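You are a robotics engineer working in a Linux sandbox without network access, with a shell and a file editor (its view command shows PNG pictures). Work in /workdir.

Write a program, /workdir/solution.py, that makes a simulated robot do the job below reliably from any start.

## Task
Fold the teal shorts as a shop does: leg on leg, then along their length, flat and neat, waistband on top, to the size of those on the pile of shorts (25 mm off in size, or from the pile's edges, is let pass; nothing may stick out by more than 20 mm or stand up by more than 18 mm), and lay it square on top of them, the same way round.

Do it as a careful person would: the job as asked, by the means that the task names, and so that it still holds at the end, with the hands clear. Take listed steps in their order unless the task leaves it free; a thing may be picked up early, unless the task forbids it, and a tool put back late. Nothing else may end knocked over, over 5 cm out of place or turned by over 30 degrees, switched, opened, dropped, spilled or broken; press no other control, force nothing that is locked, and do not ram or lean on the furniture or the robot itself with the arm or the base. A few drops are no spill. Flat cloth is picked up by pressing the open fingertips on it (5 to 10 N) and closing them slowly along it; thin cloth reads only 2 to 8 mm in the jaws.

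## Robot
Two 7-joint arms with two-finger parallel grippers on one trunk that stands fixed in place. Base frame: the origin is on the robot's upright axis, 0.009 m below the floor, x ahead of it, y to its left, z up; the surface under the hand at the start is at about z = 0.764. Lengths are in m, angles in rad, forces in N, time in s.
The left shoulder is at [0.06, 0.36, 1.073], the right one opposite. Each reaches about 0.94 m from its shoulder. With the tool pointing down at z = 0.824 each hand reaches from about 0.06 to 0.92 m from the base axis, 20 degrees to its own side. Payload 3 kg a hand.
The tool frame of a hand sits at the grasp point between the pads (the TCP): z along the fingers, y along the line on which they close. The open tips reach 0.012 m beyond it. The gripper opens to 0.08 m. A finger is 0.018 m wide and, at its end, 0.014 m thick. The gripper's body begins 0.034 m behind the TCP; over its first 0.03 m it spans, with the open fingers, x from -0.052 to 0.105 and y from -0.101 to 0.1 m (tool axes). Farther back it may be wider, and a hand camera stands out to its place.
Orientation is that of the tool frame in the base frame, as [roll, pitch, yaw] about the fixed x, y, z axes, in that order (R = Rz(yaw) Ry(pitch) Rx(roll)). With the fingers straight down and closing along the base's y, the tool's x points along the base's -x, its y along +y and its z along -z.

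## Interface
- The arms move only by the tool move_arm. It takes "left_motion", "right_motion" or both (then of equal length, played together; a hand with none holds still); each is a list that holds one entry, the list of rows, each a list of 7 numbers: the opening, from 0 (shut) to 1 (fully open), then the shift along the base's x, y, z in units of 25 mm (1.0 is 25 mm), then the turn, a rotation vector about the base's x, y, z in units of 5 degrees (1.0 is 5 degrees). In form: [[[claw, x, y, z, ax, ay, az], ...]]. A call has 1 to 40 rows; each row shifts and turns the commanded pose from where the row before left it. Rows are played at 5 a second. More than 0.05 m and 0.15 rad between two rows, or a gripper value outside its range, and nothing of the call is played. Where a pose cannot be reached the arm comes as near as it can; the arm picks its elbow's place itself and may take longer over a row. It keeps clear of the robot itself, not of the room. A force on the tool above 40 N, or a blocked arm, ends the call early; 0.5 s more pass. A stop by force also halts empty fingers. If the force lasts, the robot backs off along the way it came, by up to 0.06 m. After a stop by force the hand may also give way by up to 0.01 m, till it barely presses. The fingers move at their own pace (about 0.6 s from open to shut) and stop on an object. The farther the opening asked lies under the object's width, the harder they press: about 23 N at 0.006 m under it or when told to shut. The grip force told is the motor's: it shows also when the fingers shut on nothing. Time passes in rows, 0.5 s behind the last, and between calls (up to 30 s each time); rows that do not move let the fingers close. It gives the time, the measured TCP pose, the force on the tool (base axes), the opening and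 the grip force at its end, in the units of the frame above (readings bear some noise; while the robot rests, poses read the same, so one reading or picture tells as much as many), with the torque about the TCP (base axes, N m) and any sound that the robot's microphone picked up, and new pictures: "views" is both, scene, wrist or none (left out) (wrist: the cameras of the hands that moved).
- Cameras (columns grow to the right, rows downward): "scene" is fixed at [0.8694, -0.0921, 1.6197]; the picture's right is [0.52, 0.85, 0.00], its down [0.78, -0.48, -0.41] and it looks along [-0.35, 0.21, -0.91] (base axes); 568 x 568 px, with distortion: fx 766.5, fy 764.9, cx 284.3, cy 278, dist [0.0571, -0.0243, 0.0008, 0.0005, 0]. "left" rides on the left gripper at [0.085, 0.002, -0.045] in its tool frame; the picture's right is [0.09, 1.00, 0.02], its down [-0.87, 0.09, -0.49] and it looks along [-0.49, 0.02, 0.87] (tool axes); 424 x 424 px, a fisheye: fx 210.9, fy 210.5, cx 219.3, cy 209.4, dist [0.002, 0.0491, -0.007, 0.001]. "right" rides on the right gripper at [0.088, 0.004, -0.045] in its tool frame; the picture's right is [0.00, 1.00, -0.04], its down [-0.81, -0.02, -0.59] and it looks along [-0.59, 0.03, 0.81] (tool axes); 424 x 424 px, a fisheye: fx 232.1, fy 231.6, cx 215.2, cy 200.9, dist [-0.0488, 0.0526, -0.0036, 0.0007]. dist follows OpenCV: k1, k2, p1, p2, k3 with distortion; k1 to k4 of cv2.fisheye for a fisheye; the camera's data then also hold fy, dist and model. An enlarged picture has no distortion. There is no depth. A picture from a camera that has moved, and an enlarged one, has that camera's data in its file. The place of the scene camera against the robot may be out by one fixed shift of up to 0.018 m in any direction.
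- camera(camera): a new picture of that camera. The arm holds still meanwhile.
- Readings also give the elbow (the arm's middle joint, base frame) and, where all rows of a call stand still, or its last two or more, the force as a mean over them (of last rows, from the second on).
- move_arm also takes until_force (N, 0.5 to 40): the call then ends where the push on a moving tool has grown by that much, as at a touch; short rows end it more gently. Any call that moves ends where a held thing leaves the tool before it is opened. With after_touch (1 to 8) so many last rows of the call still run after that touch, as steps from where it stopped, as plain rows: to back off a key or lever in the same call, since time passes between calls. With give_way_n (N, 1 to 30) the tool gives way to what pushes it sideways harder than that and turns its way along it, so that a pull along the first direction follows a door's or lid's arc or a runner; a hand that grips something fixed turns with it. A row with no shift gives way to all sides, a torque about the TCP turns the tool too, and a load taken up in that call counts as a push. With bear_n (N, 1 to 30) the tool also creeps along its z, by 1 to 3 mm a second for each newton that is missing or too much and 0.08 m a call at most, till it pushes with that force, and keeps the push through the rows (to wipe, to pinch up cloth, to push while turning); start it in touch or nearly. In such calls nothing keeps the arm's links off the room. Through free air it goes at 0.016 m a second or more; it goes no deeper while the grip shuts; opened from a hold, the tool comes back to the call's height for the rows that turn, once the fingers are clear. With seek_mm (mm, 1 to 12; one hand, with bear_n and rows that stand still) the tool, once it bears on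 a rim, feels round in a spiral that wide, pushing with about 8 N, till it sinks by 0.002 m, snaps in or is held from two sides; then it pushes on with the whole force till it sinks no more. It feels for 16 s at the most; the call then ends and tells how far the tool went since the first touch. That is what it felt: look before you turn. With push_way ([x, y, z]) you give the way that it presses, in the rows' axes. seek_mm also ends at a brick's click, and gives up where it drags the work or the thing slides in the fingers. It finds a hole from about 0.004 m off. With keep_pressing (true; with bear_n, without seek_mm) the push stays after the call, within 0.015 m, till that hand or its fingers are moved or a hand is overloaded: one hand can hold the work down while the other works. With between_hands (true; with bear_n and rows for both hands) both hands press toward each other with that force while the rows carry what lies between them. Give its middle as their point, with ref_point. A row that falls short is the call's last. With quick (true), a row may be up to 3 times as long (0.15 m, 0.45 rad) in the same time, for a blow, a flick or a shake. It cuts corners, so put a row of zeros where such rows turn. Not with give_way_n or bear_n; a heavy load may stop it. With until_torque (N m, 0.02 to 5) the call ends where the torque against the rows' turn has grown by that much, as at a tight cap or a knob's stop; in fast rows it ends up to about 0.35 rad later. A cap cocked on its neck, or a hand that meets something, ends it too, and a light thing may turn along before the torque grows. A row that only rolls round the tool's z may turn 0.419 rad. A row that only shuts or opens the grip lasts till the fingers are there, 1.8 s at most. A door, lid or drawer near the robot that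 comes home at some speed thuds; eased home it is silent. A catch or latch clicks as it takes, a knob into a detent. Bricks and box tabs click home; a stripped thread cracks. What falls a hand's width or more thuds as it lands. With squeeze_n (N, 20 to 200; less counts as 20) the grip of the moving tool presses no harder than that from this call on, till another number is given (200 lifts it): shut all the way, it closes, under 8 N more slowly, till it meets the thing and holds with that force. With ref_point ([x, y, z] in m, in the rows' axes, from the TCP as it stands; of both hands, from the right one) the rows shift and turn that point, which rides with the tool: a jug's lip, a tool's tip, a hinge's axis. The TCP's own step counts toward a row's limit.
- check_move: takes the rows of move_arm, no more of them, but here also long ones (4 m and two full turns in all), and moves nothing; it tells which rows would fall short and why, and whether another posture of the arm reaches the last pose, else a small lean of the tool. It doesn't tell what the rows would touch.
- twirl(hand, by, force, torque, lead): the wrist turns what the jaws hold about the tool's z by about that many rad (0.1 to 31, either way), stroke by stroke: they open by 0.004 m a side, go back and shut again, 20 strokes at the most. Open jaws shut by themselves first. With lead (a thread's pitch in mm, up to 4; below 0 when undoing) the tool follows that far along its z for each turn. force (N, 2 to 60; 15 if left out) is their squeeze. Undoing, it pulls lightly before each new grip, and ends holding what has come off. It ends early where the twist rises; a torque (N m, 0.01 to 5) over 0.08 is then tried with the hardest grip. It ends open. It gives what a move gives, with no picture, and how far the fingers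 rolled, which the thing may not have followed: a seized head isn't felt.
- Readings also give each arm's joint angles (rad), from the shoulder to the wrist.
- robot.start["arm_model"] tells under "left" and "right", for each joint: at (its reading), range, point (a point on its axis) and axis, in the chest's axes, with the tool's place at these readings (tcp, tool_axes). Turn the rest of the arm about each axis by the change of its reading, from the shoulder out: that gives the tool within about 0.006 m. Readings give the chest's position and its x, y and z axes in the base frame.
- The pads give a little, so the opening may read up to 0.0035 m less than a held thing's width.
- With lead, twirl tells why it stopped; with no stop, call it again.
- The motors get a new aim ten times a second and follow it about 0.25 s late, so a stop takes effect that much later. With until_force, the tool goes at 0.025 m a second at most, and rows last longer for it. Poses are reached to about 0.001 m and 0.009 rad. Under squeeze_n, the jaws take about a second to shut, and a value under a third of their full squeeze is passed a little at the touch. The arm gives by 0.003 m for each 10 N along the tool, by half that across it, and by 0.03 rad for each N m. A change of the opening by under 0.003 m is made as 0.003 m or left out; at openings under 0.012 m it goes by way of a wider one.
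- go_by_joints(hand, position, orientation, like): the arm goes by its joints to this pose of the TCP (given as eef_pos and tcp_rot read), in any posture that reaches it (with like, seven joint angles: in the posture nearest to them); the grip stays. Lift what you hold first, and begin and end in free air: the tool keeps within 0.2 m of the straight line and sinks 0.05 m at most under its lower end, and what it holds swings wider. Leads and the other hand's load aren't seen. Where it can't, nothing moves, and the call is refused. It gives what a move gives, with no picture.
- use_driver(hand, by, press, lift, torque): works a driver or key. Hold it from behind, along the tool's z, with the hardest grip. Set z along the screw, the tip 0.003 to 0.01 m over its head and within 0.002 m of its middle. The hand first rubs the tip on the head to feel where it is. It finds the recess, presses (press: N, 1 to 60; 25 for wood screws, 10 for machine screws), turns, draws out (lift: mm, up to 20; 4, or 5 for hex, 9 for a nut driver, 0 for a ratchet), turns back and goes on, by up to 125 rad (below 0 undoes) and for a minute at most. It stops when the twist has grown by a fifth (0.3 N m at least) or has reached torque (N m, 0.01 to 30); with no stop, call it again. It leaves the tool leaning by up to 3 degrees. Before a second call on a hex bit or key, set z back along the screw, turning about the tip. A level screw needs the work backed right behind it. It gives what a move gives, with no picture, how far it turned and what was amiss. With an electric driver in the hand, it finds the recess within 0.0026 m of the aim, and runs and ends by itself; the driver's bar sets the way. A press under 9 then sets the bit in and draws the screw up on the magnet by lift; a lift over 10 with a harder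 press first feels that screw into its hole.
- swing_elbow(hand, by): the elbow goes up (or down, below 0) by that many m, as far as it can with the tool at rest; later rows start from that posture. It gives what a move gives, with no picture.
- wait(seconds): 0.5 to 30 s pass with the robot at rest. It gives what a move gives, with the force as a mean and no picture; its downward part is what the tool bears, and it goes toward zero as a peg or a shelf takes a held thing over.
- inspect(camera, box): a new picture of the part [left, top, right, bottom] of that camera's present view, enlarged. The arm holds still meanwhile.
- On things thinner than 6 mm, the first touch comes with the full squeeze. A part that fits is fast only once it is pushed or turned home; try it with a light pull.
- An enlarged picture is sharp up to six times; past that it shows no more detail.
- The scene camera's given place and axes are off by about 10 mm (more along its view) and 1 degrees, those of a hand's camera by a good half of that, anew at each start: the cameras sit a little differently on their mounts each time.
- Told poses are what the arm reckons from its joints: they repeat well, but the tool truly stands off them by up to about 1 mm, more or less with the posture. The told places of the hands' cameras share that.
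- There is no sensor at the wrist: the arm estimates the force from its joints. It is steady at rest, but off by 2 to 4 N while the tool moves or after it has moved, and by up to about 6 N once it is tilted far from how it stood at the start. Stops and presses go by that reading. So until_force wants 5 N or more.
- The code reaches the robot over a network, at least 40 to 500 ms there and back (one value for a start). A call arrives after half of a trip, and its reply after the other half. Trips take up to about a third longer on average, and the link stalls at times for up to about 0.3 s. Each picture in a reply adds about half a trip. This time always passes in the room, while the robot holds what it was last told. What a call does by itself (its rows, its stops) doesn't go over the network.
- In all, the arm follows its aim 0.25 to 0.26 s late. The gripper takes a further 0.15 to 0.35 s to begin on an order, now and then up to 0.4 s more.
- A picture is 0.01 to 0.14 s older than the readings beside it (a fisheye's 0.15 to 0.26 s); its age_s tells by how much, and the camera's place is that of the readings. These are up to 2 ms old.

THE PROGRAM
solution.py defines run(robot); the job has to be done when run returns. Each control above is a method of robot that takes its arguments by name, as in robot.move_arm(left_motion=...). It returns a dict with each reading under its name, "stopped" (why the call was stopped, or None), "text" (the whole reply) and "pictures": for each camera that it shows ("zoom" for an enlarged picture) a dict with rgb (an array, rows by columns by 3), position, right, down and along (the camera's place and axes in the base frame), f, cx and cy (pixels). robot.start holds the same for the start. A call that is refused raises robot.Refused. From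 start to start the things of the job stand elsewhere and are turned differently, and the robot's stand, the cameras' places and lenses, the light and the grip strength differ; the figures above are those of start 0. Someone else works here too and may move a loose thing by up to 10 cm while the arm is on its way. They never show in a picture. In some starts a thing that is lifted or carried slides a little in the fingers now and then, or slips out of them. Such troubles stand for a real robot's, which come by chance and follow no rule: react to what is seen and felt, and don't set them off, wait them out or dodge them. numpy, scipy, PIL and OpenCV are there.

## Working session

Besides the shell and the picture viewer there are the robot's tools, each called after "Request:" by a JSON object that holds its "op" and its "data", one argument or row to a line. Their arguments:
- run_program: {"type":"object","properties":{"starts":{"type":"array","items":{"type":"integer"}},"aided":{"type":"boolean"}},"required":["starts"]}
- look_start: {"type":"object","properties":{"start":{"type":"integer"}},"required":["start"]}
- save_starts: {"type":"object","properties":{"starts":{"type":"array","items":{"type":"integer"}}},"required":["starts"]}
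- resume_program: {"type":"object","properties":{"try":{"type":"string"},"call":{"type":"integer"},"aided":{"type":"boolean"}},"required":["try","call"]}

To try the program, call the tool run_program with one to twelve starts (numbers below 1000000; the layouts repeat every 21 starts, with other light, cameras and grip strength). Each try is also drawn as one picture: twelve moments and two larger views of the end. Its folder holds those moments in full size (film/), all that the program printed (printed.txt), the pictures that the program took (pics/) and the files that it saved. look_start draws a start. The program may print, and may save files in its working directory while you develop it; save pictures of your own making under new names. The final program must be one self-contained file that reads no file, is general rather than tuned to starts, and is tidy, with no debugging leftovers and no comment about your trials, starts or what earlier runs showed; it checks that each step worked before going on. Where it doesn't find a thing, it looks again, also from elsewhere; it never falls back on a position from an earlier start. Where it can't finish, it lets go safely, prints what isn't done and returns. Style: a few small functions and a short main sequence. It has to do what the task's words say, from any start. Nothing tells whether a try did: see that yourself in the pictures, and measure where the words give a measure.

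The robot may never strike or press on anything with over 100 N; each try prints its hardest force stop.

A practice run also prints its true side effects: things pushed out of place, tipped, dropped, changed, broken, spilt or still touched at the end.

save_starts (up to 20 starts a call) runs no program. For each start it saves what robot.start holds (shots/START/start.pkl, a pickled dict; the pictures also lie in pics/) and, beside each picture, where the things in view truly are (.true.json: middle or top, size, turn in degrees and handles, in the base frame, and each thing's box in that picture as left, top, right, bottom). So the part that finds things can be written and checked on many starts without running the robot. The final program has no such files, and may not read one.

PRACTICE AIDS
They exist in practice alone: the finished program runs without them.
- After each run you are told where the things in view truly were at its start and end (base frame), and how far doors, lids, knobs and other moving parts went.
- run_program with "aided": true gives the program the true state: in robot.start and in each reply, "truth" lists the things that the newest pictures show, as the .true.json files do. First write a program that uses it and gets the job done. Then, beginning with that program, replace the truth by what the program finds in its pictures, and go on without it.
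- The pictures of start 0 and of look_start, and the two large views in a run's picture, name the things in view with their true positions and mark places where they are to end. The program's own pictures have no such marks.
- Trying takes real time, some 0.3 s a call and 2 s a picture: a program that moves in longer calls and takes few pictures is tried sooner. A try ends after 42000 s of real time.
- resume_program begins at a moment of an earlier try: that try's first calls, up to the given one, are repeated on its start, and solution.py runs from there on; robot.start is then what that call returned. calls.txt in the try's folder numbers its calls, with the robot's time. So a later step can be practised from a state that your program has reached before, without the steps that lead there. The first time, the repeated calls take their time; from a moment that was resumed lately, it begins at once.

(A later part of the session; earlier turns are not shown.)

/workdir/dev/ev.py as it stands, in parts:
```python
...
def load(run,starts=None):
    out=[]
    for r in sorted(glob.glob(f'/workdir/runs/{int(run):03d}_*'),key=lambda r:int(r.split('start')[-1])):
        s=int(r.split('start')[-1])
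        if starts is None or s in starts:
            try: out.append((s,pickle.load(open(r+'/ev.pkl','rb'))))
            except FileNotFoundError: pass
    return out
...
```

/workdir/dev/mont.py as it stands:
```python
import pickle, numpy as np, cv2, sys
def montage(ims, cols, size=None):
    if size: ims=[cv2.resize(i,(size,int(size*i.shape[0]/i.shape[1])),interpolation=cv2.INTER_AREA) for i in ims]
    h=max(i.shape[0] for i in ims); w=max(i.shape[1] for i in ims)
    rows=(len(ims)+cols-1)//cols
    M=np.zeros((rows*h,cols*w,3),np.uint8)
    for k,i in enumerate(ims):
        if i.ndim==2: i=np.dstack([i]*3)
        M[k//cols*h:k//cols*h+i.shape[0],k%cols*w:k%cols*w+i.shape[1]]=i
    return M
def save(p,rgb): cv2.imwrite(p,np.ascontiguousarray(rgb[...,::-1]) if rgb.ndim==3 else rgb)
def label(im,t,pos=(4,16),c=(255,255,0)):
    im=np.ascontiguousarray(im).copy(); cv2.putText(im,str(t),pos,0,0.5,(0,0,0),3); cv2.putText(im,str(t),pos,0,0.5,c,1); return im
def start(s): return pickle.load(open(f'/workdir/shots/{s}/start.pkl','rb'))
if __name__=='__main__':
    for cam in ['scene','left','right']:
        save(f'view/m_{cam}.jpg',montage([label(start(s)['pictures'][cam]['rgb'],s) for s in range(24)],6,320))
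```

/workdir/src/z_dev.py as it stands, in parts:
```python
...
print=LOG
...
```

```bash
cd /workdir && cat src/c_job.py
```

```text
# ---------------------------------------------------------------- the table and the pile

def edge_x(arms, y):
    return arms.edge[0] + arms.edge[1] * y


def lane(arms):
    """The y about which the shorts are spread out, clear of the pile."""
    return max(0.19, placed(FOLDED, arms.pile)[:, 1].max() + 0.28)


def on_pile(arms, along, across):
    """The place of a point that is given as those of FOLDED are."""
    return placed([along, across] - PILE_MIDDLE, (*placed(PILE_MIDDLE, arms.pile), arms.pile[2], 1))


def near_pile(arms, points):
    """Which points lie on the pile or within a finger's reach of it."""
    return (abs(unplaced(points, arms.pile) - PILE_MIDDLE) < 0.17).all(axis=-1)


def look_down(arms, hand, xy, height, yaw):
    """Set a hand's camera right above a point."""
    arms.move(arms.over(hand, at(xy, 0) + 0.085 * heading(yaw), height, yaw))


def feel_table(arms, spot):
    """Touch the bare table till two touches agree. Gives its height."""
    arms.move(arms.over("left", spot, 0.2), arms.over("left", spot, 0.04))
    heights = [np.inf]
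    while len(heights) < 7 and arms.move(arms.over("left", spot, -0.03), step=0.002, until_force=6, may_touch=True):
        heights.append(arms.position("left")[2] - 0.012)
        if abs(heights[-1] - heights[-2]) < 0.002:
            arms.move(arms.shifted(["left"], 0.2 * Z))
            return min(heights)
        arms.move(arms.shifted(["left"], 0.008 * Z))
    raise Trouble("the table was not felt")


def locate_pile(arms):
    """Find the pile from right above it, searching the table if it is not where it was."""
    spots = [(0.7, -0.25), (0.6, -0.4), (0.8, -0.3), (0.65, -0.05)]
    for spot in spots if arms.pile is None else [placed(PILE_MIDDLE, arms.pile), *spots]:
        for _ in range(3):
            look_down(arms, "right", np.subtract(spot, [0, 0.05]), 0.3, 90)
            pose, quality = find_pile(arms.picture("right"), arms.table + PILE_HEIGHT)
            print("pile", pose, quality)  # DEV
            if quality < 0.3:
                break
            if np.linalg.norm(placed(PILE_MIDDLE, pose) - spot) < 0.02:
                arms.pile = pose
                return
            spot = placed(PILE_MIDDLE, pose)
    if arms.pile is None:
        raise Trouble("the pile was not found")


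def find_shorts(arms, y):
    """Map of the shorts from above the free part of the table, or else from elsewhere."""
    for spot in ((0.65, y), (0.6, 0.55), (0.55, 0.1), (0.8, y)):
        arms.move(arms.over("left", spot, 0.36))
        with suppress(Trouble):
            return arms.shorts("left")
    return arms.shorts("right")


def survey(arms):
    """Find the table's height by touch, and its near edge and the pile by sight."""
    arms.table = NOMINAL_TABLE
    cloth = points_of(find_shorts(arms, 0.25))
    arms.table = feel_table(arms, (0.62, cloth[:, 1].max() + 0.15))
    edges = []
    for spot in ((0.52, 0.28), (0.46, 0.2), (0.56, 0.36)):
        arms.move(arms.over("left", spot, 0.38))
        edges.append(find_table_edge(arms.picture("left"), arms.table)[0])
    arms.edge = np.median(edges, axis=0)
    print("edges", np.array(edges))  # DEV
    locate_pile(arms)


# ---------------------------------------------------------------- spreading the shorts out

# Ways to take the cloth. For each hand: the bearing of its corner, and its yaw.
ENDS = {"left": (100, -30), "right": (-145, 30)}
NEAR_CORNERS = {"left": (140, -90), "right": (-140, 90)}


def within_reach(arms, hand, mask):
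    """The points of the cloth that a hand can pinch."""
    cloth = points_of(mask)
    cloth = cloth[(cloth[:, 0] > edge_x(arms, cloth[:, 1]) + 0.025)
                  & (np.linalg.norm(cloth - shoulder(hand)[:2], axis=1) < 0.83)]
    if len(cloth) < 30:
        raise Trouble("the shorts lie out of reach")
    return cloth


def take_corners(arms, mask, hold):
    """Pinch two outer corners of the cloth, each after a close look."""
    def spot(hand, seen, depth):
        return corner(within_reach(arms, hand, seen), hold[hand][0], depth) - [0, 0.004 * SIDE[hand]]
    spots = {hand: spot(hand, mask, 0.018) for hand in HANDS}
    turn = 0 if hold is ENDS else np.clip(bearing(spots["left"] - spots["right"]) - 90, -20, 20)

    def poses(hands, height):
        if spots["left"][1] - spots["right"][1] < 0.18:
            raise Trouble("the shorts lie too bunched for two hands")
        return {hand: reaching(hand, at(spots[hand], arms.table + height), hold[hand][1] + turn) for hand in hands}
    for depth in (0.018, 0.022, 0.03):
        hands = [hand for hand in HANDS if hand not in arms.holding]
        arms.move(poses(hands, 0.2))
        spots.update({hand: spot(hand, arms.shorts(hand), depth) for hand in hands})
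        if near_pile(arms, spots["right"] + [0, 0.015]):
            raise Trouble("the shorts lie against the pile")
        if arms.pinch(poses(hands, 0.01), 0.55, 0 * X if hold is ENDS else heading(turn)):
            return
        arms.let_go(set(hands) - arms.holding)
    raise Trouble("a corner could not be pinched")


def abreast(arms, x, height, span):
    """Both hands side by side over the lane, their pads facing the robot."""
    spots = {hand: at((x, lane(arms) + SIDE[hand] * span / 2), arms.table + height) for hand in HANDS}
    return {hand: reaching(hand, spots[hand] + max(0, span / 2 - 0.22) * Y, -80 * SIDE[hand]) for hand in HANDS}


def stretch(arms):
    """Lift the cloth by both hands and part them till it is taut. Gives their distance."""
    arms.move(arms.shifted(HANDS, 0.14 * Z), abreast(arms, 0.58, 0.52, max(0.2, arms.span() - 0.04)))
    arms.move(abreast(arms, 0.58, 0.52, 0.66), step=0.008, until_force=5, may_touch=True)
    print("span", arms.span())  # DEV
    return arms.span()


def draw_over_edge(arms, span, whole):
    """Draw the hanging cloth over the table's edge, which smooths it: all of it, or its upper part."""
    edge = edge_x(arms, lane(arms))
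    path = [(edge - 0.07, 0.54), (edge - 0.07, 0.09), (edge + 0.16, 0.07)]
    path += [(0.8, 0.09), (0.85, 0.18), (0.85, 0.1)] if whole else [(edge + 0.32, 0.05)]
    arms.move(*[abreast(arms, x, height, span) for x, height in path], step=0.04)
    arms.let_go(HANDS)


def spread(arms):
    """Regrasp and lay out the shorts till they lie open, waistband away. Gives their pose."""
    mask, hold = find_shorts(arms, lane(arms)), ENDS
    for _ in range(5):
        take_corners(arms, mask, hold)
        span = stretch(arms)
        if hold is ENDS or 0.29 < span < 0.39:
            draw_over_edge(arms, 0.97 * span, whole=False)
        else:
            draw_over_edge(arms, max(0.2, 0.85 * span), whole=True)
        arms.move(arms.over("right", (0.58, -0.15), 0.25, 60))
        mask, hold = find_shorts(arms, lane(arms)), NEAR_CORNERS
        pose = find_open_shorts(mask, edge_x(arms, lane(arms)))
        if pose is not None:
            return pose
    raise Trouble("the shorts could not be spread out")


def step_aside(arms, hands):
    """Take empty hands up and out to their own sides."""
    if hands:
        arms.let_go(hands, 0.7)
        arms.move({hand: reaching(hand, at((0.5, 0.55 * SIDE[hand]), arms.table + 0.35), -60 * SIDE[hand])
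                   for hand in hands})


def trail_out(arms):
    """Hang what is held from one hand and trail it down across the lane, well on the table."""
    hand = min(arms.holding)
    step_aside(arms, [OTHER[hand]])
    y, yaw = lane(arms), -60 * SIDE[hand]
    x = edge_x(arms, y) + 0.21
    arms.move(arms.over(hand, arms.position(hand), 0.55, yaw), arms.over(hand, (x, y - 0.15 * SIDE[hand]), 0.6, yaw),
              arms.over(hand, (x, y + 0.06 + 0.22 * SIDE[hand]), 0.13, yaw))
    step_aside(arms, [hand])


def start_afresh(arms):
    """Bring the shorts, from wherever they are, to lie drawn out across the lane."""
    for depth in (0.02, 0.03, 0.04):
        if arms.holding:
            break
        step_aside(arms, HANDS)
        spot = corner(within_reach(arms, "left", find_shorts(arms, lane(arms) - 0.15)), 120, depth)
        look_down(arms, "left", spot, 0.25, -30)
        spot = corner(within_reach(arms, "left", arms.shorts("left")), 120, depth)
        yaw = bearing(spot - shoulder("left")[:2])
        arms.pinch(arms.over("left", spot, 0.01, yaw), 0.7, base=PILE_HEIGHT * near_pile(arms, spot + [0, 0.02]))
    if not arms.holding:
        raise Trouble("the shorts could not be picked up")
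    trail_out(arms)
    locate_pile(arms)


# ---------------------------------------------------------------- folding

def side_seam(arms, pose, hand):
    """The point of the side seam just below the waistband's left or right corner."""
    side, turn = SIDE[hand], pose[2]
    look_down(arms, "left", placed([-0.08, 0.18 * side], pose), 0.2, turn)
    cloth = points_of(arms.shorts("left", 0.015))
    ring = cloth[abs(np.linalg.norm(cloth - corner(cloth, turn + 35 * side, 0), axis=1) - 0.07) < 0.002]
    return at(corner(ring, turn + 110 * side, 0), 0)


def fold_leg_on_leg(arms, pose):
    """Carry the left end of the waist over onto the right one, and slide both within the right hand's reach."""
    turn = pose[2]
    end = side_seam(arms, pose, "right") + 0.017 * heading(turn + 90) - 0.005 * heading(turn)
    for depth in (0.008, 0.012, 0.016):
        start = side_seam(arms, pose, "left") - depth * heading(turn + 90)
        if arms.pinch(arms.over("left", start, 0.01, turn), 0.5):
            break
        arms.let_go(["left"])
    else:
        raise Trouble("the side seam could not be pinched")
    arms.move(*[arms.over("left", start + (end - start) * (1 - np.cos(angle)) / 2, 0.022 + 0.14 * np.sin(angle), turn)
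                for angle in np.radians(range(30, 181, 30))], step=0.03)
    too_far = end[0] - np.sqrt(0.82 ** 2 - (end[1] + 0.38) ** 2)
    print("too far", too_far)  # DEV
    if too_far > 0:
        arms.move(arms.over("left", end, 0.019, turn), arms.over("left", end - 0.85 * too_far * X, 0.019, turn), step=0.01)
    arms.let_go(["left"], 0.35)


def take_folded_waist(arms):
    """Pinch the folded waistband: its fold with the left hand, both its corners with the right one."""
    middle = arms.position("left") + [-0.02, 0.1, 0]
    for depth in (0.012, 0.016):
        look_down(arms, "left", middle, 0.28, 0)
        cloth = points_of(arms.shorts("left"))
        cloth = cloth[np.linalg.norm(cloth - middle[:2] - [0.1, 0], axis=1) < 0.17]
        fold, corners = at(corner(cloth, 30, 0), 0), at(corner(cloth, -45, 0), 0)
        print("waist", fold, corners, np.linalg.norm(fold - corners))  # DEV
        if not 0.15 < np.linalg.norm(fold - corners) < 0.23:
            raise Trouble("the waist does not lie corner on corner")
        turn = bearing(fold - corners) - 90
        spots = {"left": fold - 0.015 * heading(turn + 90), "right": corners + 0.022 * heading(turn + 90)}
        poses = {hand: (at(spots[hand] - depth * heading(turn), arms.table + 0.15),
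                        tool(turn - 90 * SIDE[hand], 17, turn - 104 * SIDE[hand])) for hand in HANDS}
        arms.move({"left": poses["left"]})
        if arms.pinch(poses, 0.6, -heading(turn)) and arms.width("right") > BOTH_LEGS:
            return
        arms.let_go(HANDS)
        arms.move(arms.over("right", (0.58, -0.15), 0.25, 90))
    raise Trouble("the folded waist could not be pinched")


def waist_hold(arms, fold, turn, span, height, tilt=0, left_lean=0.0, right_lean=0.0):
    """Both hands on the folded waist. They lean towards each other, or by a share of their most ahead."""
    across = span * (np.cos(np.radians(tilt)) * heading(turn + 90) + np.sin(np.radians(tilt)) * Z)
    left = at(fold, arms.table + height + across[2] / 2)
    leans = {"left": (1 - left_lean) * 22 * heading(turn - 90) + left_lean * 62 * heading(-36),
             "right": (1 - right_lean) * 22 * heading(turn + 90) + right_lean * 52 * heading(20)}
    return {hand: (position, tool(turn - 90 * SIDE[hand], np.linalg.norm(leans[hand]), bearing(leans[hand])))
            for hand, position in zip(HANDS, (left, left - across))}


def smooth_legs(arms, span):
    """Draw the legs, hanging from the folded waist, over the table's edge so that they lie on each other."""
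    y = lane(arms) + 0.03
    edge = edge_x(arms, y - 0.1)
    path = [(0.1, 0.5, 6), (-0.07, 0.52, 6), (-0.07, 0.09, 0), (0.16, 0.07, 0), (0.28, 0.07, 0, 0, 0.3),
            (0.28, 0.3, 7, 0, 0.4), (0.18, 0.54, 10, 0, 0.4)]
    arms.move(arms.shifted(HANDS, 0.14 * Z), *[waist_hold(arms, (edge + x, y), 0, span, *rest) for x, *rest in path],
              step=0.04)
    if arms.width("right") < BOTH_LEGS:
        raise Trouble("a waist corner slipped out of the fingers")


# Ways of the waist over the pile: along it, height above it, tilt, and the shares of lean of the two hands.
REACH_OUT = [(-0.02, 0.52, 10, 0.8, 0.8), (0.19, 0.51, 7, 1, 1)]
LAY_LEGS = [(0.22, 0.46, 5, 1, 1), (0.17, 0.43, 5, 0.85, 0.85), (0.1, 0.41, 3, 0.7, 0.6), (0, 0.34, 0, 0.4, 0.25),
            (-0.1, 0.245), (-0.19, 0.135), (-0.225, 0.07), (-0.12, 0.16), (-0.03, 0.2)]
FOLD_OVER = [(0.05, 0.19), (0.14, 0.16, 0, 0.35, 0.15), (0.2, 0.09, 0, 0.62, 0.25), (0.22, 0.055, 0, 0.68, 0.25)]


def lay_on_pile(arms, span):
    """Trail the legs onto the pile from its far side, then fold the waist forward over them."""
    def go(path):
        arms.move(*[waist_hold(arms, on_pile(arms, along, -0.01), arms.pile[2], span, PILE_HEIGHT + height, *rest)
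                    for along, height, *rest in path], step=0.03)
    go(REACH_OUT)
    arms.robot.wait(seconds=1)
    arms.picture("right")  # DEV
    go(LAY_LEGS)
    arms.picture("left"), arms.picture("right")  # DEV
    go(FOLD_OVER)
    arms.grip(HANDS, 0.4)
    go([(0.22, 0.14, 0, 0.72, 0.3)])
    arms.move(arms.over("left", (0.6, 0.35), 0.3, -80))


def folded_outline(arms):
    """The folded shorts as seen from above, given as the points of FOLDED are."""
    look_down(arms, "right", placed(PILE_MIDDLE, arms.pile) - [0, 0.05], 0.3, 90)
    return unplaced(points_of(arms.shorts("right", PILE_HEIGHT + 0.015)), arms.pile)


def pat_flat(arms):
    """Pat the folded shorts down along their edges and over their middle."""
    cloth = folded_outline(arms)
    low, high = np.percentile(cloth, [0.5, 99.5], axis=0)
    print("before pat", low, high)  # DEV
    if max(*abs(low - FOLDED.min(axis=0)), *abs(high - FOLDED.max(axis=0))) > 0.06:
        raise Trouble("the shorts do not lie on the pile as they should")
    points, normals = along_edges(FOLDED, 0.04)
    points = low + (points - FOLDED.min(axis=0)) / np.ptp(FOLDED, axis=0) * (high - low) + 0.018 * normals
    spots = [*PILE_MIDDLE + [[0.05, -0.02], [-0.04, -0.06], [-0.04, 0.05], [0.05, 0.06]], *points]
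    arms.opening["right"] = 0.15

    def tips(spot, height):
        position, rotation = arms.over("right", on_pile(arms, *spot), 0.06, 185)["right"]
        return {"right": (at(position, arms.table + PILE_HEIGHT + height + tip_drop(rotation, 0.15)), rotation)}
    arms.move(tips(spots[0], 0.1))
    arms.move(*[tips(spot, height) for spot in spots for height in (0.045, 0.007, 0.007, 0.045)], step=0.03)
    arms.move(arms.shifted(["right"], 0.1 * Z))


def check_result(arms):
    """Compare the folded shorts with the outline of the pile under them."""
    cloth = folded_outline(arms)
    low, high = np.percentile(cloth, [0.1, 99.9], axis=0)
    off = np.array([low - FOLDED.min(axis=0), high - FOLDED.max(axis=0)])
    print("RESULT near/right, far/left", off)  # DEV
    if abs(off).max() > 0.02 or abs(off[1] - off[0]).max() > 0.025:
        raise Trouble("the shorts do not lie square on the pile")


def run(robot):
    arms = Arms(robot)
    survey(arms)
    for attempt in range(2):
        try:
            if attempt:
                start_afresh(arms)
            fold_leg_on_leg(arms, spread(arms))
            locate_pile(arms)
            take_folded_waist(arms)
            span = arms.span() + 0.008
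            smooth_legs(arms, span)
            lay_on_pile(arms, span)
            break
        except Trouble as trouble:
            print("Trouble:", trouble)
    else:
        return
    pat_flat(arms)
    check_result(arms)
```

```bash
cd /workdir && cat dev/ev.py dev/pc.py dev/sum.sh; ls runs | tail -15; ls runs/049_start1 runs/049_start1/film; cat src/exp.py
```

```text
"usage: ev.py run [filter-substring] [cols] [res] [starts] : ortho views with truth and pinches"
import sys,glob,pickle,re; sys.path[:0]=['/workdir/dev','/workdir']
from mont import *; from lib import *
def load(run,starts=None):
    out=[]
    for r in sorted(glob.glob(f'/workdir/runs/{int(run):03d}_*'),key=lambda r:int(r.split('start')[-1])):
        s=int(r.split('start')[-1])
        if starts is None or s in starts:
            try: out.append((s,pickle.load(open(r+'/ev.pkl','rb'))))
            except FileNotFoundError: pass
    return out
def draw(D,k,s,x=(0.3,1.0),y=(-0.45,0.65),res=0.003,dz=0.01):
    e=D['ev'][k]; pic=e[4]; z=D['table']+dz
    im=np.ascontiguousarray(ortho(pic,z,x,y,res)); px=lambda p:(int((y[1]-p[1])/res),int((x[1]-p[0])/res))
    if 'hanging' in e[2]:
        rd=[q for q in D['ev'][:k] if q[0]=='read'][-1][3]; top=np.array(rd[{'left':'right','right':'left'}[e[3]]+'_eef_pos']); tg=top-[0,0,0.38]
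        n,w=im.shape[:2]; im=np.ascontiguousarray(upright(pic,tg,0.8,n,w))
        d=tg-pic['position']; a=unit(d); r=unit(np.cross(a,[0,0,1])); dn=np.cross(a,r)
        def pp(p):
            v=np.array(p)-pic['position']; v=v*np.linalg.norm(d)/(v@a); return int(w/2+v@r*n/0.8),int(n/2+v@dn*n/0.8)
    else:
        def pp(p):
            v=np.array(p)-pic['position']; return px(pic['position']+v*(z-pic['position'][2])/min(v[2],-0.01))
    for c,t in zip(e[5].get('teal',{}).get('own_corners',[]),'HhWw'):
        cv2.circle(im,pp(c),2,(255,255,0) if t in 'Hh' else (255,0,255),-1); cv2.putText(im,t,pp(c),0,0.4,(255,255,255))
    if D.get('pile') is not None and dz>0.02:
        import solution as S_
        cv2.polylines(im,[np.array([px(p) for p in S_.placed(S_.FOLDED,D['pile'])])],True,(255,0,0),1)
    for q in D['ev'][k+1:]:
        if q[0]=='pic': break
        if q[0]=='pinch':
            for p,R in q[1].values(): cv2.line(im,px(p-0.03*R[:,1]),px(p+0.03*R[:,1]),(0,255,0),1); cv2.circle(im,px(p),2,(0,255,0),1)
    return label(im,f'{s} #{e[1]} {e[2].split("/")[0][:12]}')
if __name__=='__main__':
    a=dict(f='',cols=6,res=0.004,starts=None,x=(0.3,1.0),y=(-0.45,0.65),dz=0.01,sl=slice(None),out='a'); a.update({k:(v if k in('f','out') else eval(v)) for k,v in (t.split('=') for t in sys.argv[2:])})
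    ims=[]
    for s,D in load(sys.argv[1],a['starts']):
        ks=[k for k,e in enumerate(D['ev']) if e[0]=='pic' and re.search(a['f'],e[2]+':'+e[3])]
        ks=ks[a['sl']] if isinstance(a['sl'],slice) else [ks[i] for i in a['sl'] if -len(ks)<=i<len(ks)]
        ims+=[draw(D,k,s,a['x'],a['y'],a['res'],a['dz']) for k in ks]
    save(f"/workdir/view/{a['out']}.jpg",montage(ims,a['cols']))
"corners in the pile frame"
import sys; sys.path[:0]=['/workdir/dev','/workdir']
from ev import *
import solution as S
for s,D in load(sys.argv[1]):
    P=D['pile']; A=np.array([S.heading(P[2]),S.heading(P[2]+90),[0,0,1]]); O=np.array([P[0],P[1],D['table']+0.031])
    f=lambda p:'(%4.0f %4.0f %3.0f)'%tuple(1e3*A@(np.array(p)-O))
    last=None
    for e in D['ev']:
        if e[0]=='read': rd=e[3]
        if e[0]=='pic' and re.search(sys.argv[2] if len(sys.argv)>2 else '',e[2]) and 'teal' in e[5] and e[1]!=last:
            last=e[1]
            print(s,e[1],'L',f(rd['left_eef_pos']),'R',f(rd['right_eef_pos']),*[t+f(c) for t,c in zip('HhWw',e[5]['teal']['own_corners'])])
for r in $(ls -d /workdir/runs/$(printf %03d $1)_* | sort -t t -k3 -n); do echo ${r##*start}: $(grep -v '^#' $r/log.txt | cut -c1-200) $(grep -o '[a-z]* hand out of reach,.*' $r/log.txt | sed 's/hand out of reach, approached as far as the arm can//' | cut -c1-170); done
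046_start1
047_start1
048_start1
049_start0
049_start1
049_start12
049_start13
049_start15
049_start17
049_start18
049_start2
049_start3
049_start4
049_start5
049_start8
runs/049_start1:
calls.txt
ev.pkl
film
film.png
log.txt
pics
printed.txt
solution.py

runs/049_start1/film:
00_0s.png
01_23s.png
02_34s.png
03_57s.png
04_76s.png
05_99s.png
06_115s.png
07_142s.png
08_170s.png
09_206s.png
10_238s.png
11_289s.png


def restore(robot, name):
    import pickle
    D = pickle.load(open(f'/workdir/runs/{name}/ev.pkl', 'rb'))
    arms = Arms(robot); arms.table, arms.edge, arms.pile = D['table'], D['edge'], D['pile']
    for h in HANDS:
        if arms.width(h) < 0.012: arms.holding.add(h); arms.opening[h] = 0.0
        else: arms.opening[h] = min(1, arms.width(h) / 0.08)
    return arms, D


def look_down(arms, hand, xy, yaw, height=0.2):
    arms.move({hand: arms.over(hand, at(xy, 0) + 0.085 * heading(yaw), height, yaw)})
    return points_of(arms.shorts(hand))


def fold_leg_on_leg(arms, pose):
    turn = pose[2]
    ahead, aside = heading(turn), heading(turn + 90)
    left, right = placed([[0, 0.19], [0, -0.19]], pose)
    arms.move({"right": arms.over("right", (0.6, -0.3), 0.25, 45)})
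    right = corner(look_down(arms, "left", right - [0.06, 0], turn), turn - 35, 0)
    left = corner(look_down(arms, "left", left - [0.06, 0], turn), turn + 35, 0)
    print('corners', left, right)
    start, end = at(left, 0) - 0.07 * ahead + 0.005 * aside, at(right, 0) - 0.075 * ahead + 0.005 * aside
    if not arms.pinch({"left": arms.over("left", start, 0.01, turn)}, 0.5):
        raise Trouble("no")
    arc = [{"left": arms.over("left", start + (end - start) * (1 - np.cos(a)) / 2, 0.022 + 0.14 * np.sin(a), turn)}
           for a in np.radians([30, 60, 90, 120, 150, 180])]
    arms.move(*arc, step=0.03)
    let_go(arms, ["left"], 0.35)
    cloth = look_down(arms, "left", end + 0.1 * aside - 0.05 * ahead, turn, 0.28)
    return corner(cloth, turn + 30, 0), corner(cloth, turn - 35, 0)


def take_folded_waist(arms, fold, corners):
    turn = bearing(fold - corners) - 90
    ahead, aside = heading(turn), heading(turn + 90)
    spots = {"left": at(fold, 0) - 0.015 * aside - 0.012 * ahead, "right": at(corners, 0) + 0.022 * aside - 0.012 * ahead}
    poses = {hand: (spots[hand], tool(turn - 90 * SIDE[hand], 17, turn - 104 * SIDE[hand])) for hand in HANDS}
    print('waist', fold, corners)
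    arms.move({"left": (at(spots["left"] + 0.05 * aside, arms.table + 0.15), poses["left"][1])})
    if not arms.pinch(poses, 0.6, -ahead):
        raise Trouble("no")


def smooth(arms):
    span = arms.span() + 0.005
    y = 0.15; edge = edge_x(arms, y)
    def pair(x, h):
        return {hand: (at((x, y + SIDE[hand] * span / 2), arms.table + h), tool(-90 * SIDE[hand], 20, -90 * SIDE[hand])) for hand in HANDS}
    arms.move(arms.raised(HANDS, 0.15), pair(0.55, 0.5)); arms.picture("scene")
    arms.move(pair(edge - 0.07, 0.52), pair(edge - 0.07, 0.09), pair(edge + 0.16, 0.07), pair(edge + 0.33, 0.05), step=0.04, views="scene")



def on_pile(arms, along, across=0.0):
    return placed([[along, across]], (*arms.pile[:3], 1))[0]


def lay_on_pile(arms):
    span, turn = arms.span() + 0.005, arms.pile[2]

    def pair(along, height, left=(22, turn - 90), right=(22, turn + 90), tilt=0, bow=0, across=0):
        z = arms.table + PILE_HEIGHT + height
        c, s_ = heading(-tilt)[:2] * (span - 0.0007 * bow)
        return {"left": (at(on_pile(arms, along, across - 0.015), z - s_ / 2), tool(turn - 90 - bow, *left)),
                "right": (at(on_pile(arms, along, across - 0.015 - c), z + s_ / 2), tool(turn + 90 + bow, *right))}
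    arms.move({h: arms.shifted(h, [-0.03, 0, 0.25 + 0.01 * SIDE[h]]) for h in HANDS}, {h: arms.shifted(h, [-0.13, 0, 0.48 + 0.014 * SIDE[h]]) for h in HANDS}, pair(-0.02, 0.52, (55, -45), (45, 30), 10), views="scene")
    arms.move(pair(0.19, 0.51, (62, -36), (55, 20), 7), step=0.03); arms.robot.wait(seconds=1); arms.picture("scene")
    arms.move(pair(0.22, 0.46, (62, -36), (50, 20), 5), step=0.03, views="scene")
    arms.move(pair(0.17, 0.43, (55, -36), (45, 20), 5), pair(0.1, 0.41, (48, -38), (35, 35), 3), step=0.03, views="scene")
    arms.move(pair(0.0, 0.34, (35, -50), (25, 70)), pair(-0.1, 0.245), pair(-0.185, 0.135), pair(-0.21, 0.07), step=0.03, views="scene")


def run(robot):
    arms, D = restore(robot, '038_start1')
    pose = find_open_shorts(arms, arms.shorts("left"))
    take_folded_waist(arms, *fold_leg_on_leg(arms, pose))
    smooth(arms)
    lay_on_pile(arms)
```

```bash
cd /workdir && python dev/ev.py 49 'f=folded_outline' starts=[1,2,3,13] res=0.0013 cols=4 'x=(0.42,0.94)' 'y=(-0.52,0.03)' dz=0.04; python dev/pc.py 49 'lay_on|folded_out'
```

```text
0 113 L ( 188   -8 520) R ( 188 -166 501) H( 141 -233  49) h( 115   77 -24) W( 262  -78 352) w( 193 -181 508)
0 115 L ( -31   -8 200) R ( -32 -167 200) H( 165 -252   5) h( 118   88 -29) W( -48  -99  50) w( -23 -183 198)
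0 116 L ( -31   -8 200) R ( -32 -167 200) H( 165 -252   5) h( 118   88 -29) W( -49  -99  50) w( -22 -183 198)
0 122 L (  30  466 269) R ( 130 -103 270) H( 165 -252   5) h( 118   89 -29) W(  84  -95  10) w( 240 -185  18)
1 94 L ( 188   -9 518) R ( 188 -153 500) H( 140 -211  62) h( 204 -227  27) W( 187 -179 503) w( 192 -164 497)
1 96 L ( -31   -8 203) R ( -31 -158 198) H( 172 -226   6) h( 212 -235  13) W( -26 -183 194) w( -30 -166 190)
1 97 L ( -31   -8 203) R ( -31 -158 198) H( 172 -226   6) h( 212 -235  13) W( -27 -183 194) w( -31 -167 190)
1 103 L ( 193  517 269) R ( 138 -104 270) H( 173 -227   3) h( 214 -236  12) W( 240 -190  13) w( 234 -172  18)
1 112 L ( 193  517 269) R ( 139 -106 269) H( 176 -229   1) h( 213 -240  13) W( 239 -190  12) w( 232 -173  15)
2 106 L ( 191  -11 519) R ( 190 -162 500) H( 126 -183  51) h( 217 -208  23) W( 192 -150 501) w( 197 -178 511)
2 108 L ( -30  -10 202) R ( -30 -164 198) H( 158 -194   1) h( 201 -232  10) W( -29 -153 199) w( -15 -179 200)
2 109 L ( -30  -10 202) R ( -30 -164 198) H( 158 -194   1) h( 201 -232  10) W( -29 -153 199) w( -15 -179 200)
2 115 L (  77  431 271) R ( 135 -107 268) H( 160 -194  -1) h( 203 -232   9) W( 247 -157  10) w( 256 -188  12)
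2 124 L (  77  432 271) R ( 135 -106 269) H( 157 -201  -5) h( 208 -234   8) W( 248 -158   6) w( 254 -188   7)
3 112 L ( 187   -8 519) R ( 188 -161 500) H( 134 -208  30) h( 206 -213  11) W( 191 -161 499) w( 196 -180 500)
3 114 L ( -33   -7 202) R ( -33 -161 200) H( 173 -213   2) h( 228 -239  13) W( -32 -161 197) w( -27 -179 190)
3 115 L ( -33   -7 202) R ( -33 -161 200) H( 173 -213   2) h( 228 -239  13) W( -32 -161 198) w( -27 -179 190)
3 121 L ( 116  440 271) R ( 132 -104 269) H( 173 -213   1) h( 230 -240  13) W( 240 -164   7) w( 238 -180  12)
3 130 L ( 116  440 271) R ( 131 -102 269) H( 171 -214   1) h( 229 -244  10) W( 238 -164   2) w( 236 -180   6)
5 94 L ( 192  -14 519) R ( 192 -151 501) H( 158 -208  28) h( 149   88 -30) W( 257  -84 343) w( 202 -174 501)
5 96 L ( -28  -13 202) R ( -27 -153 199) H( 165 -231   5) h( 149   89 -29) W( -34  -94  37) w( -15 -178 195)
5 97 L ( -28  -13 202) R ( -27 -153 199) H( 165 -231   5) h( 149   89 -29) W( -35  -94  38) w( -15 -178 195)
5 103 L (  38  435 269) R ( 130 -107 270) H( 165 -231   5) h( 150   89 -29) W(  78  -85   7) w( 240 -178  10)
13 235 L ( 190  -10 520) R ( 191 -171 501) H( 141 -189  47) h( 181 -228  36) W( 205 -153 492) w( 191 -180 502)
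13 237 L ( -31  -11 200) R ( -30 -172 200) H( 161 -196   3) h( 199 -243  12) W( -30 -154 185) w( -29 -182 199)
13 238 L ( -31  -11 200) R ( -30 -172 200) H( 162 -197   3) h( 199 -243  12) W( -31 -154 185) w( -29 -182 199)
13 244 L (  53  446 269) R ( 130 -106 270) H( 161 -198   3) h( 204 -244  10) W( 238 -153   7) w( 244 -178  31)
13 253 L (  52  445 270) R ( 131 -105 269) H( 155 -200   1) h( 206 -245  11) W( 238 -155   6) w( 246 -180   7)
```

View /workdir/view/a.jpg

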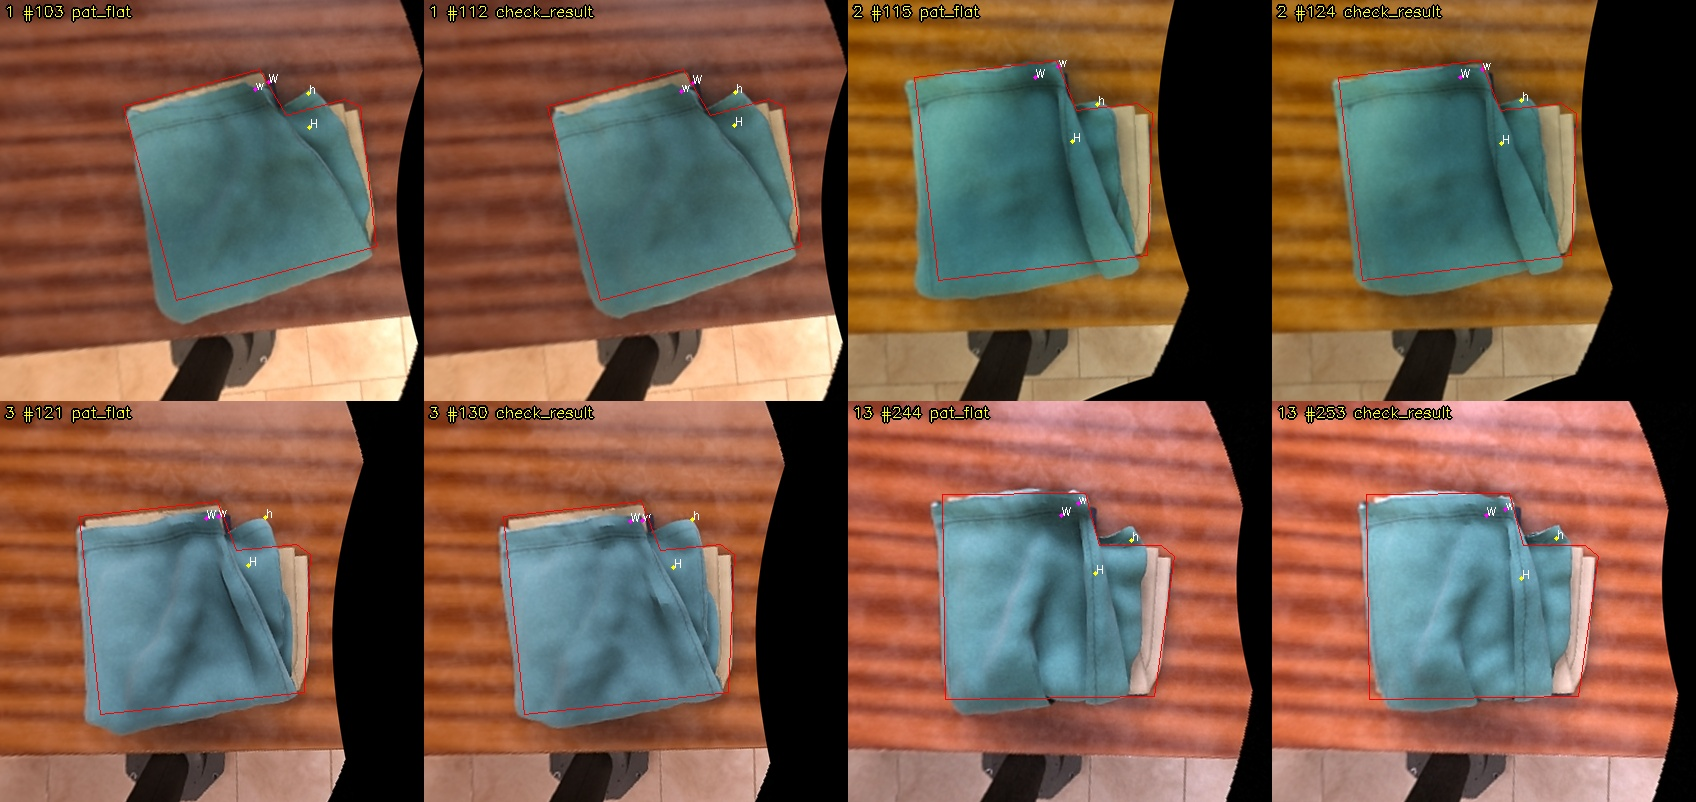

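View /workdir/runs/049_start1/film.png

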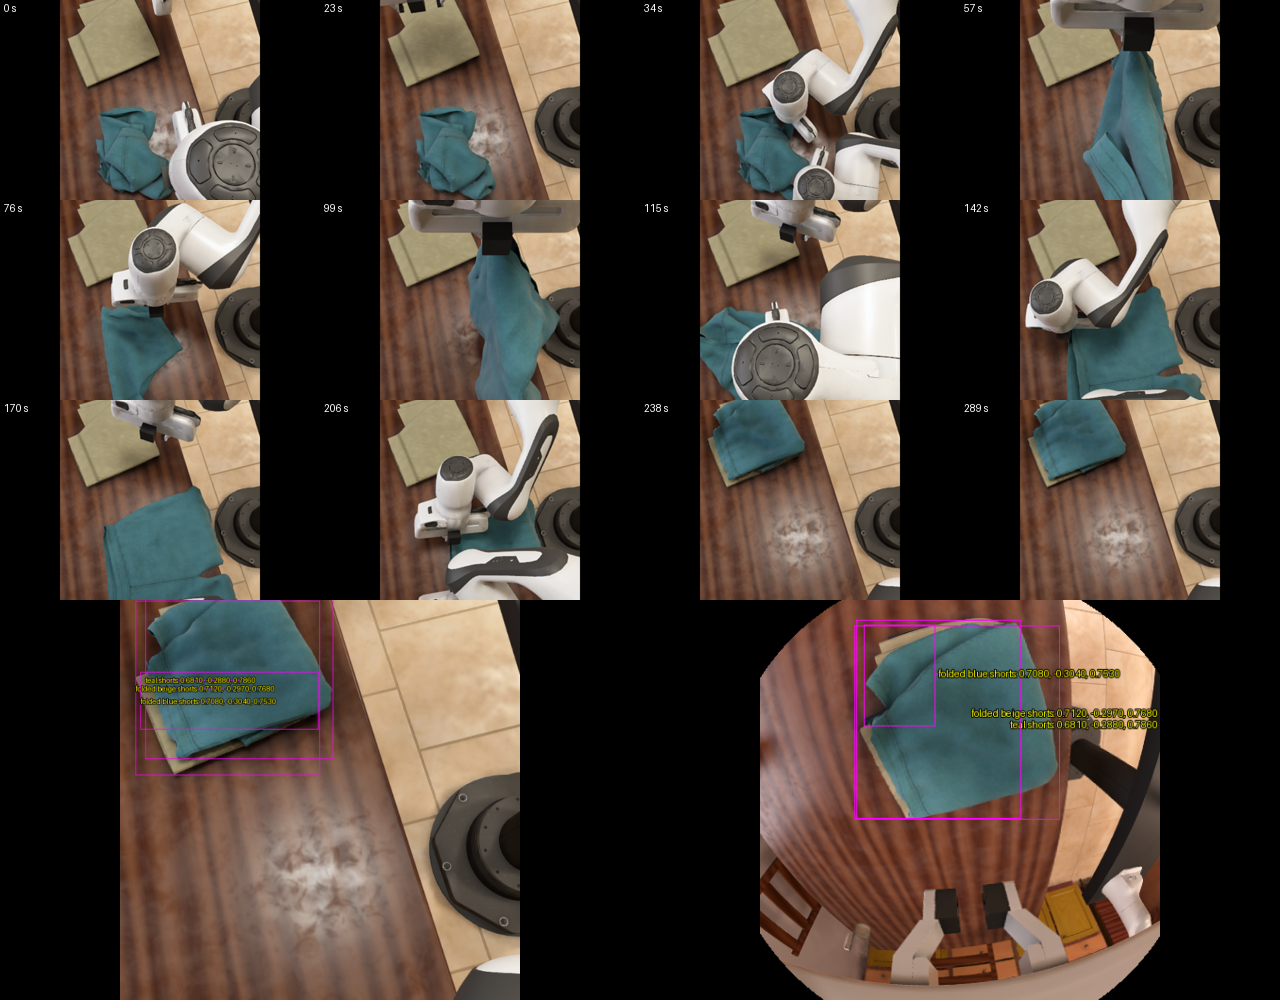

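```bash
cd /workdir && cat > /tmp/a.py <<'E'
import sys; sys.path[:0]=['/workdir/dev','/workdir']
from ev import *
ims=[]
for s,D in load(49,[1,2,3,13]):
    for e in D['ev']:
        if e[0]=='pic' and 'lay_on' in e[2]: ims.append(label(np.ascontiguousarray(e[4]['rgb']).astype(np.uint8),f'{s} {e[1]} {e[3]}'))
    e=[e for e in D['ev'] if e[0]=='pic'][-1]
    if s in (1,3):
      for k,t in e[5].items(): print(s,{a:b for a,b in t.items() if a not in('box',)})
save('/workdir/view/a.jpg',montage([cv2.resize(i,(320,320)) for i in ims],6))
E
python /tmp/a.py; python dev/ev.py 49 'f=take_folded' res=0.0025 cols=7 'x=(0.35,0.95)' 'y=(-0.15,0.5)' out=b
```

```text
1 {'name': 'teal shorts', 'centre': [0.681, -0.288, 0.786], 'corners': [[0.539, -0.199, 0.778], [0.606, -0.447, 0.782], [0.818, -0.375, 0.79], [0.797, -0.14, 0.792]], 'top_z': 0.806, 'own_corners': [[0.779, -0.374, 0.778], [0.818, -0.375, 0.79], [0.83, -0.32, 0.789], [0.819, -0.306, 0.792]], 'lies_open': 0.29, 'neck': [0.797, -0.14, 0.792]}
1 {'name': 'folded beige shorts', 'centre': [0.712, -0.297, 0.768], 'corners': [[0.554, -0.191, 0.759], [0.618, -0.456, 0.77], [0.81, -0.435, 0.777], [0.811, -0.127, 0.775]], 'top_z': 0.777}
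1 {'name': 'folded blue shorts', 'centre': [0.708, -0.304, 0.753], 'corners': [[0.556, -0.192, 0.758], [0.608, -0.458, 0.746], [0.799, -0.446, 0.761], [0.815, -0.139, 0.76]], 'top_z': 0.761}
3 {'name': 'teal shorts', 'centre': [0.647, -0.211, 0.799], 'corners': [[0.526, -0.098, 0.787], [0.559, -0.364, 0.796], [0.785, -0.323, 0.789], [0.778, -0.067, 0.795]], 'top_z': 0.821, 'own_corners': [[0.725, -0.295, 0.792], [0.786, -0.319, 0.801], [0.786, -0.238, 0.793], [0.786, -0.254, 0.797]], 'lies_open': 0.28, 'neck': [0.777, -0.076, 0.799]}
3 {'name': 'folded beige shorts', 'centre': [0.673, -0.227, 0.782], 'corners': [[0.531, -0.101, 0.771], [0.558, -0.373, 0.783], [0.752, -0.377, 0.791], [0.794, -0.071, 0.788]], 'top_z': 0.791}
3 {'name': 'folded blue shorts', 'centre': [0.669, -0.233, 0.767], 'corners': [[0.533, -0.102, 0.77], [0.548, -0.373, 0.76], [0.74, -0.386, 0.775], [0.796, -0.084, 0.773]], 'top_z': 0.775}
```

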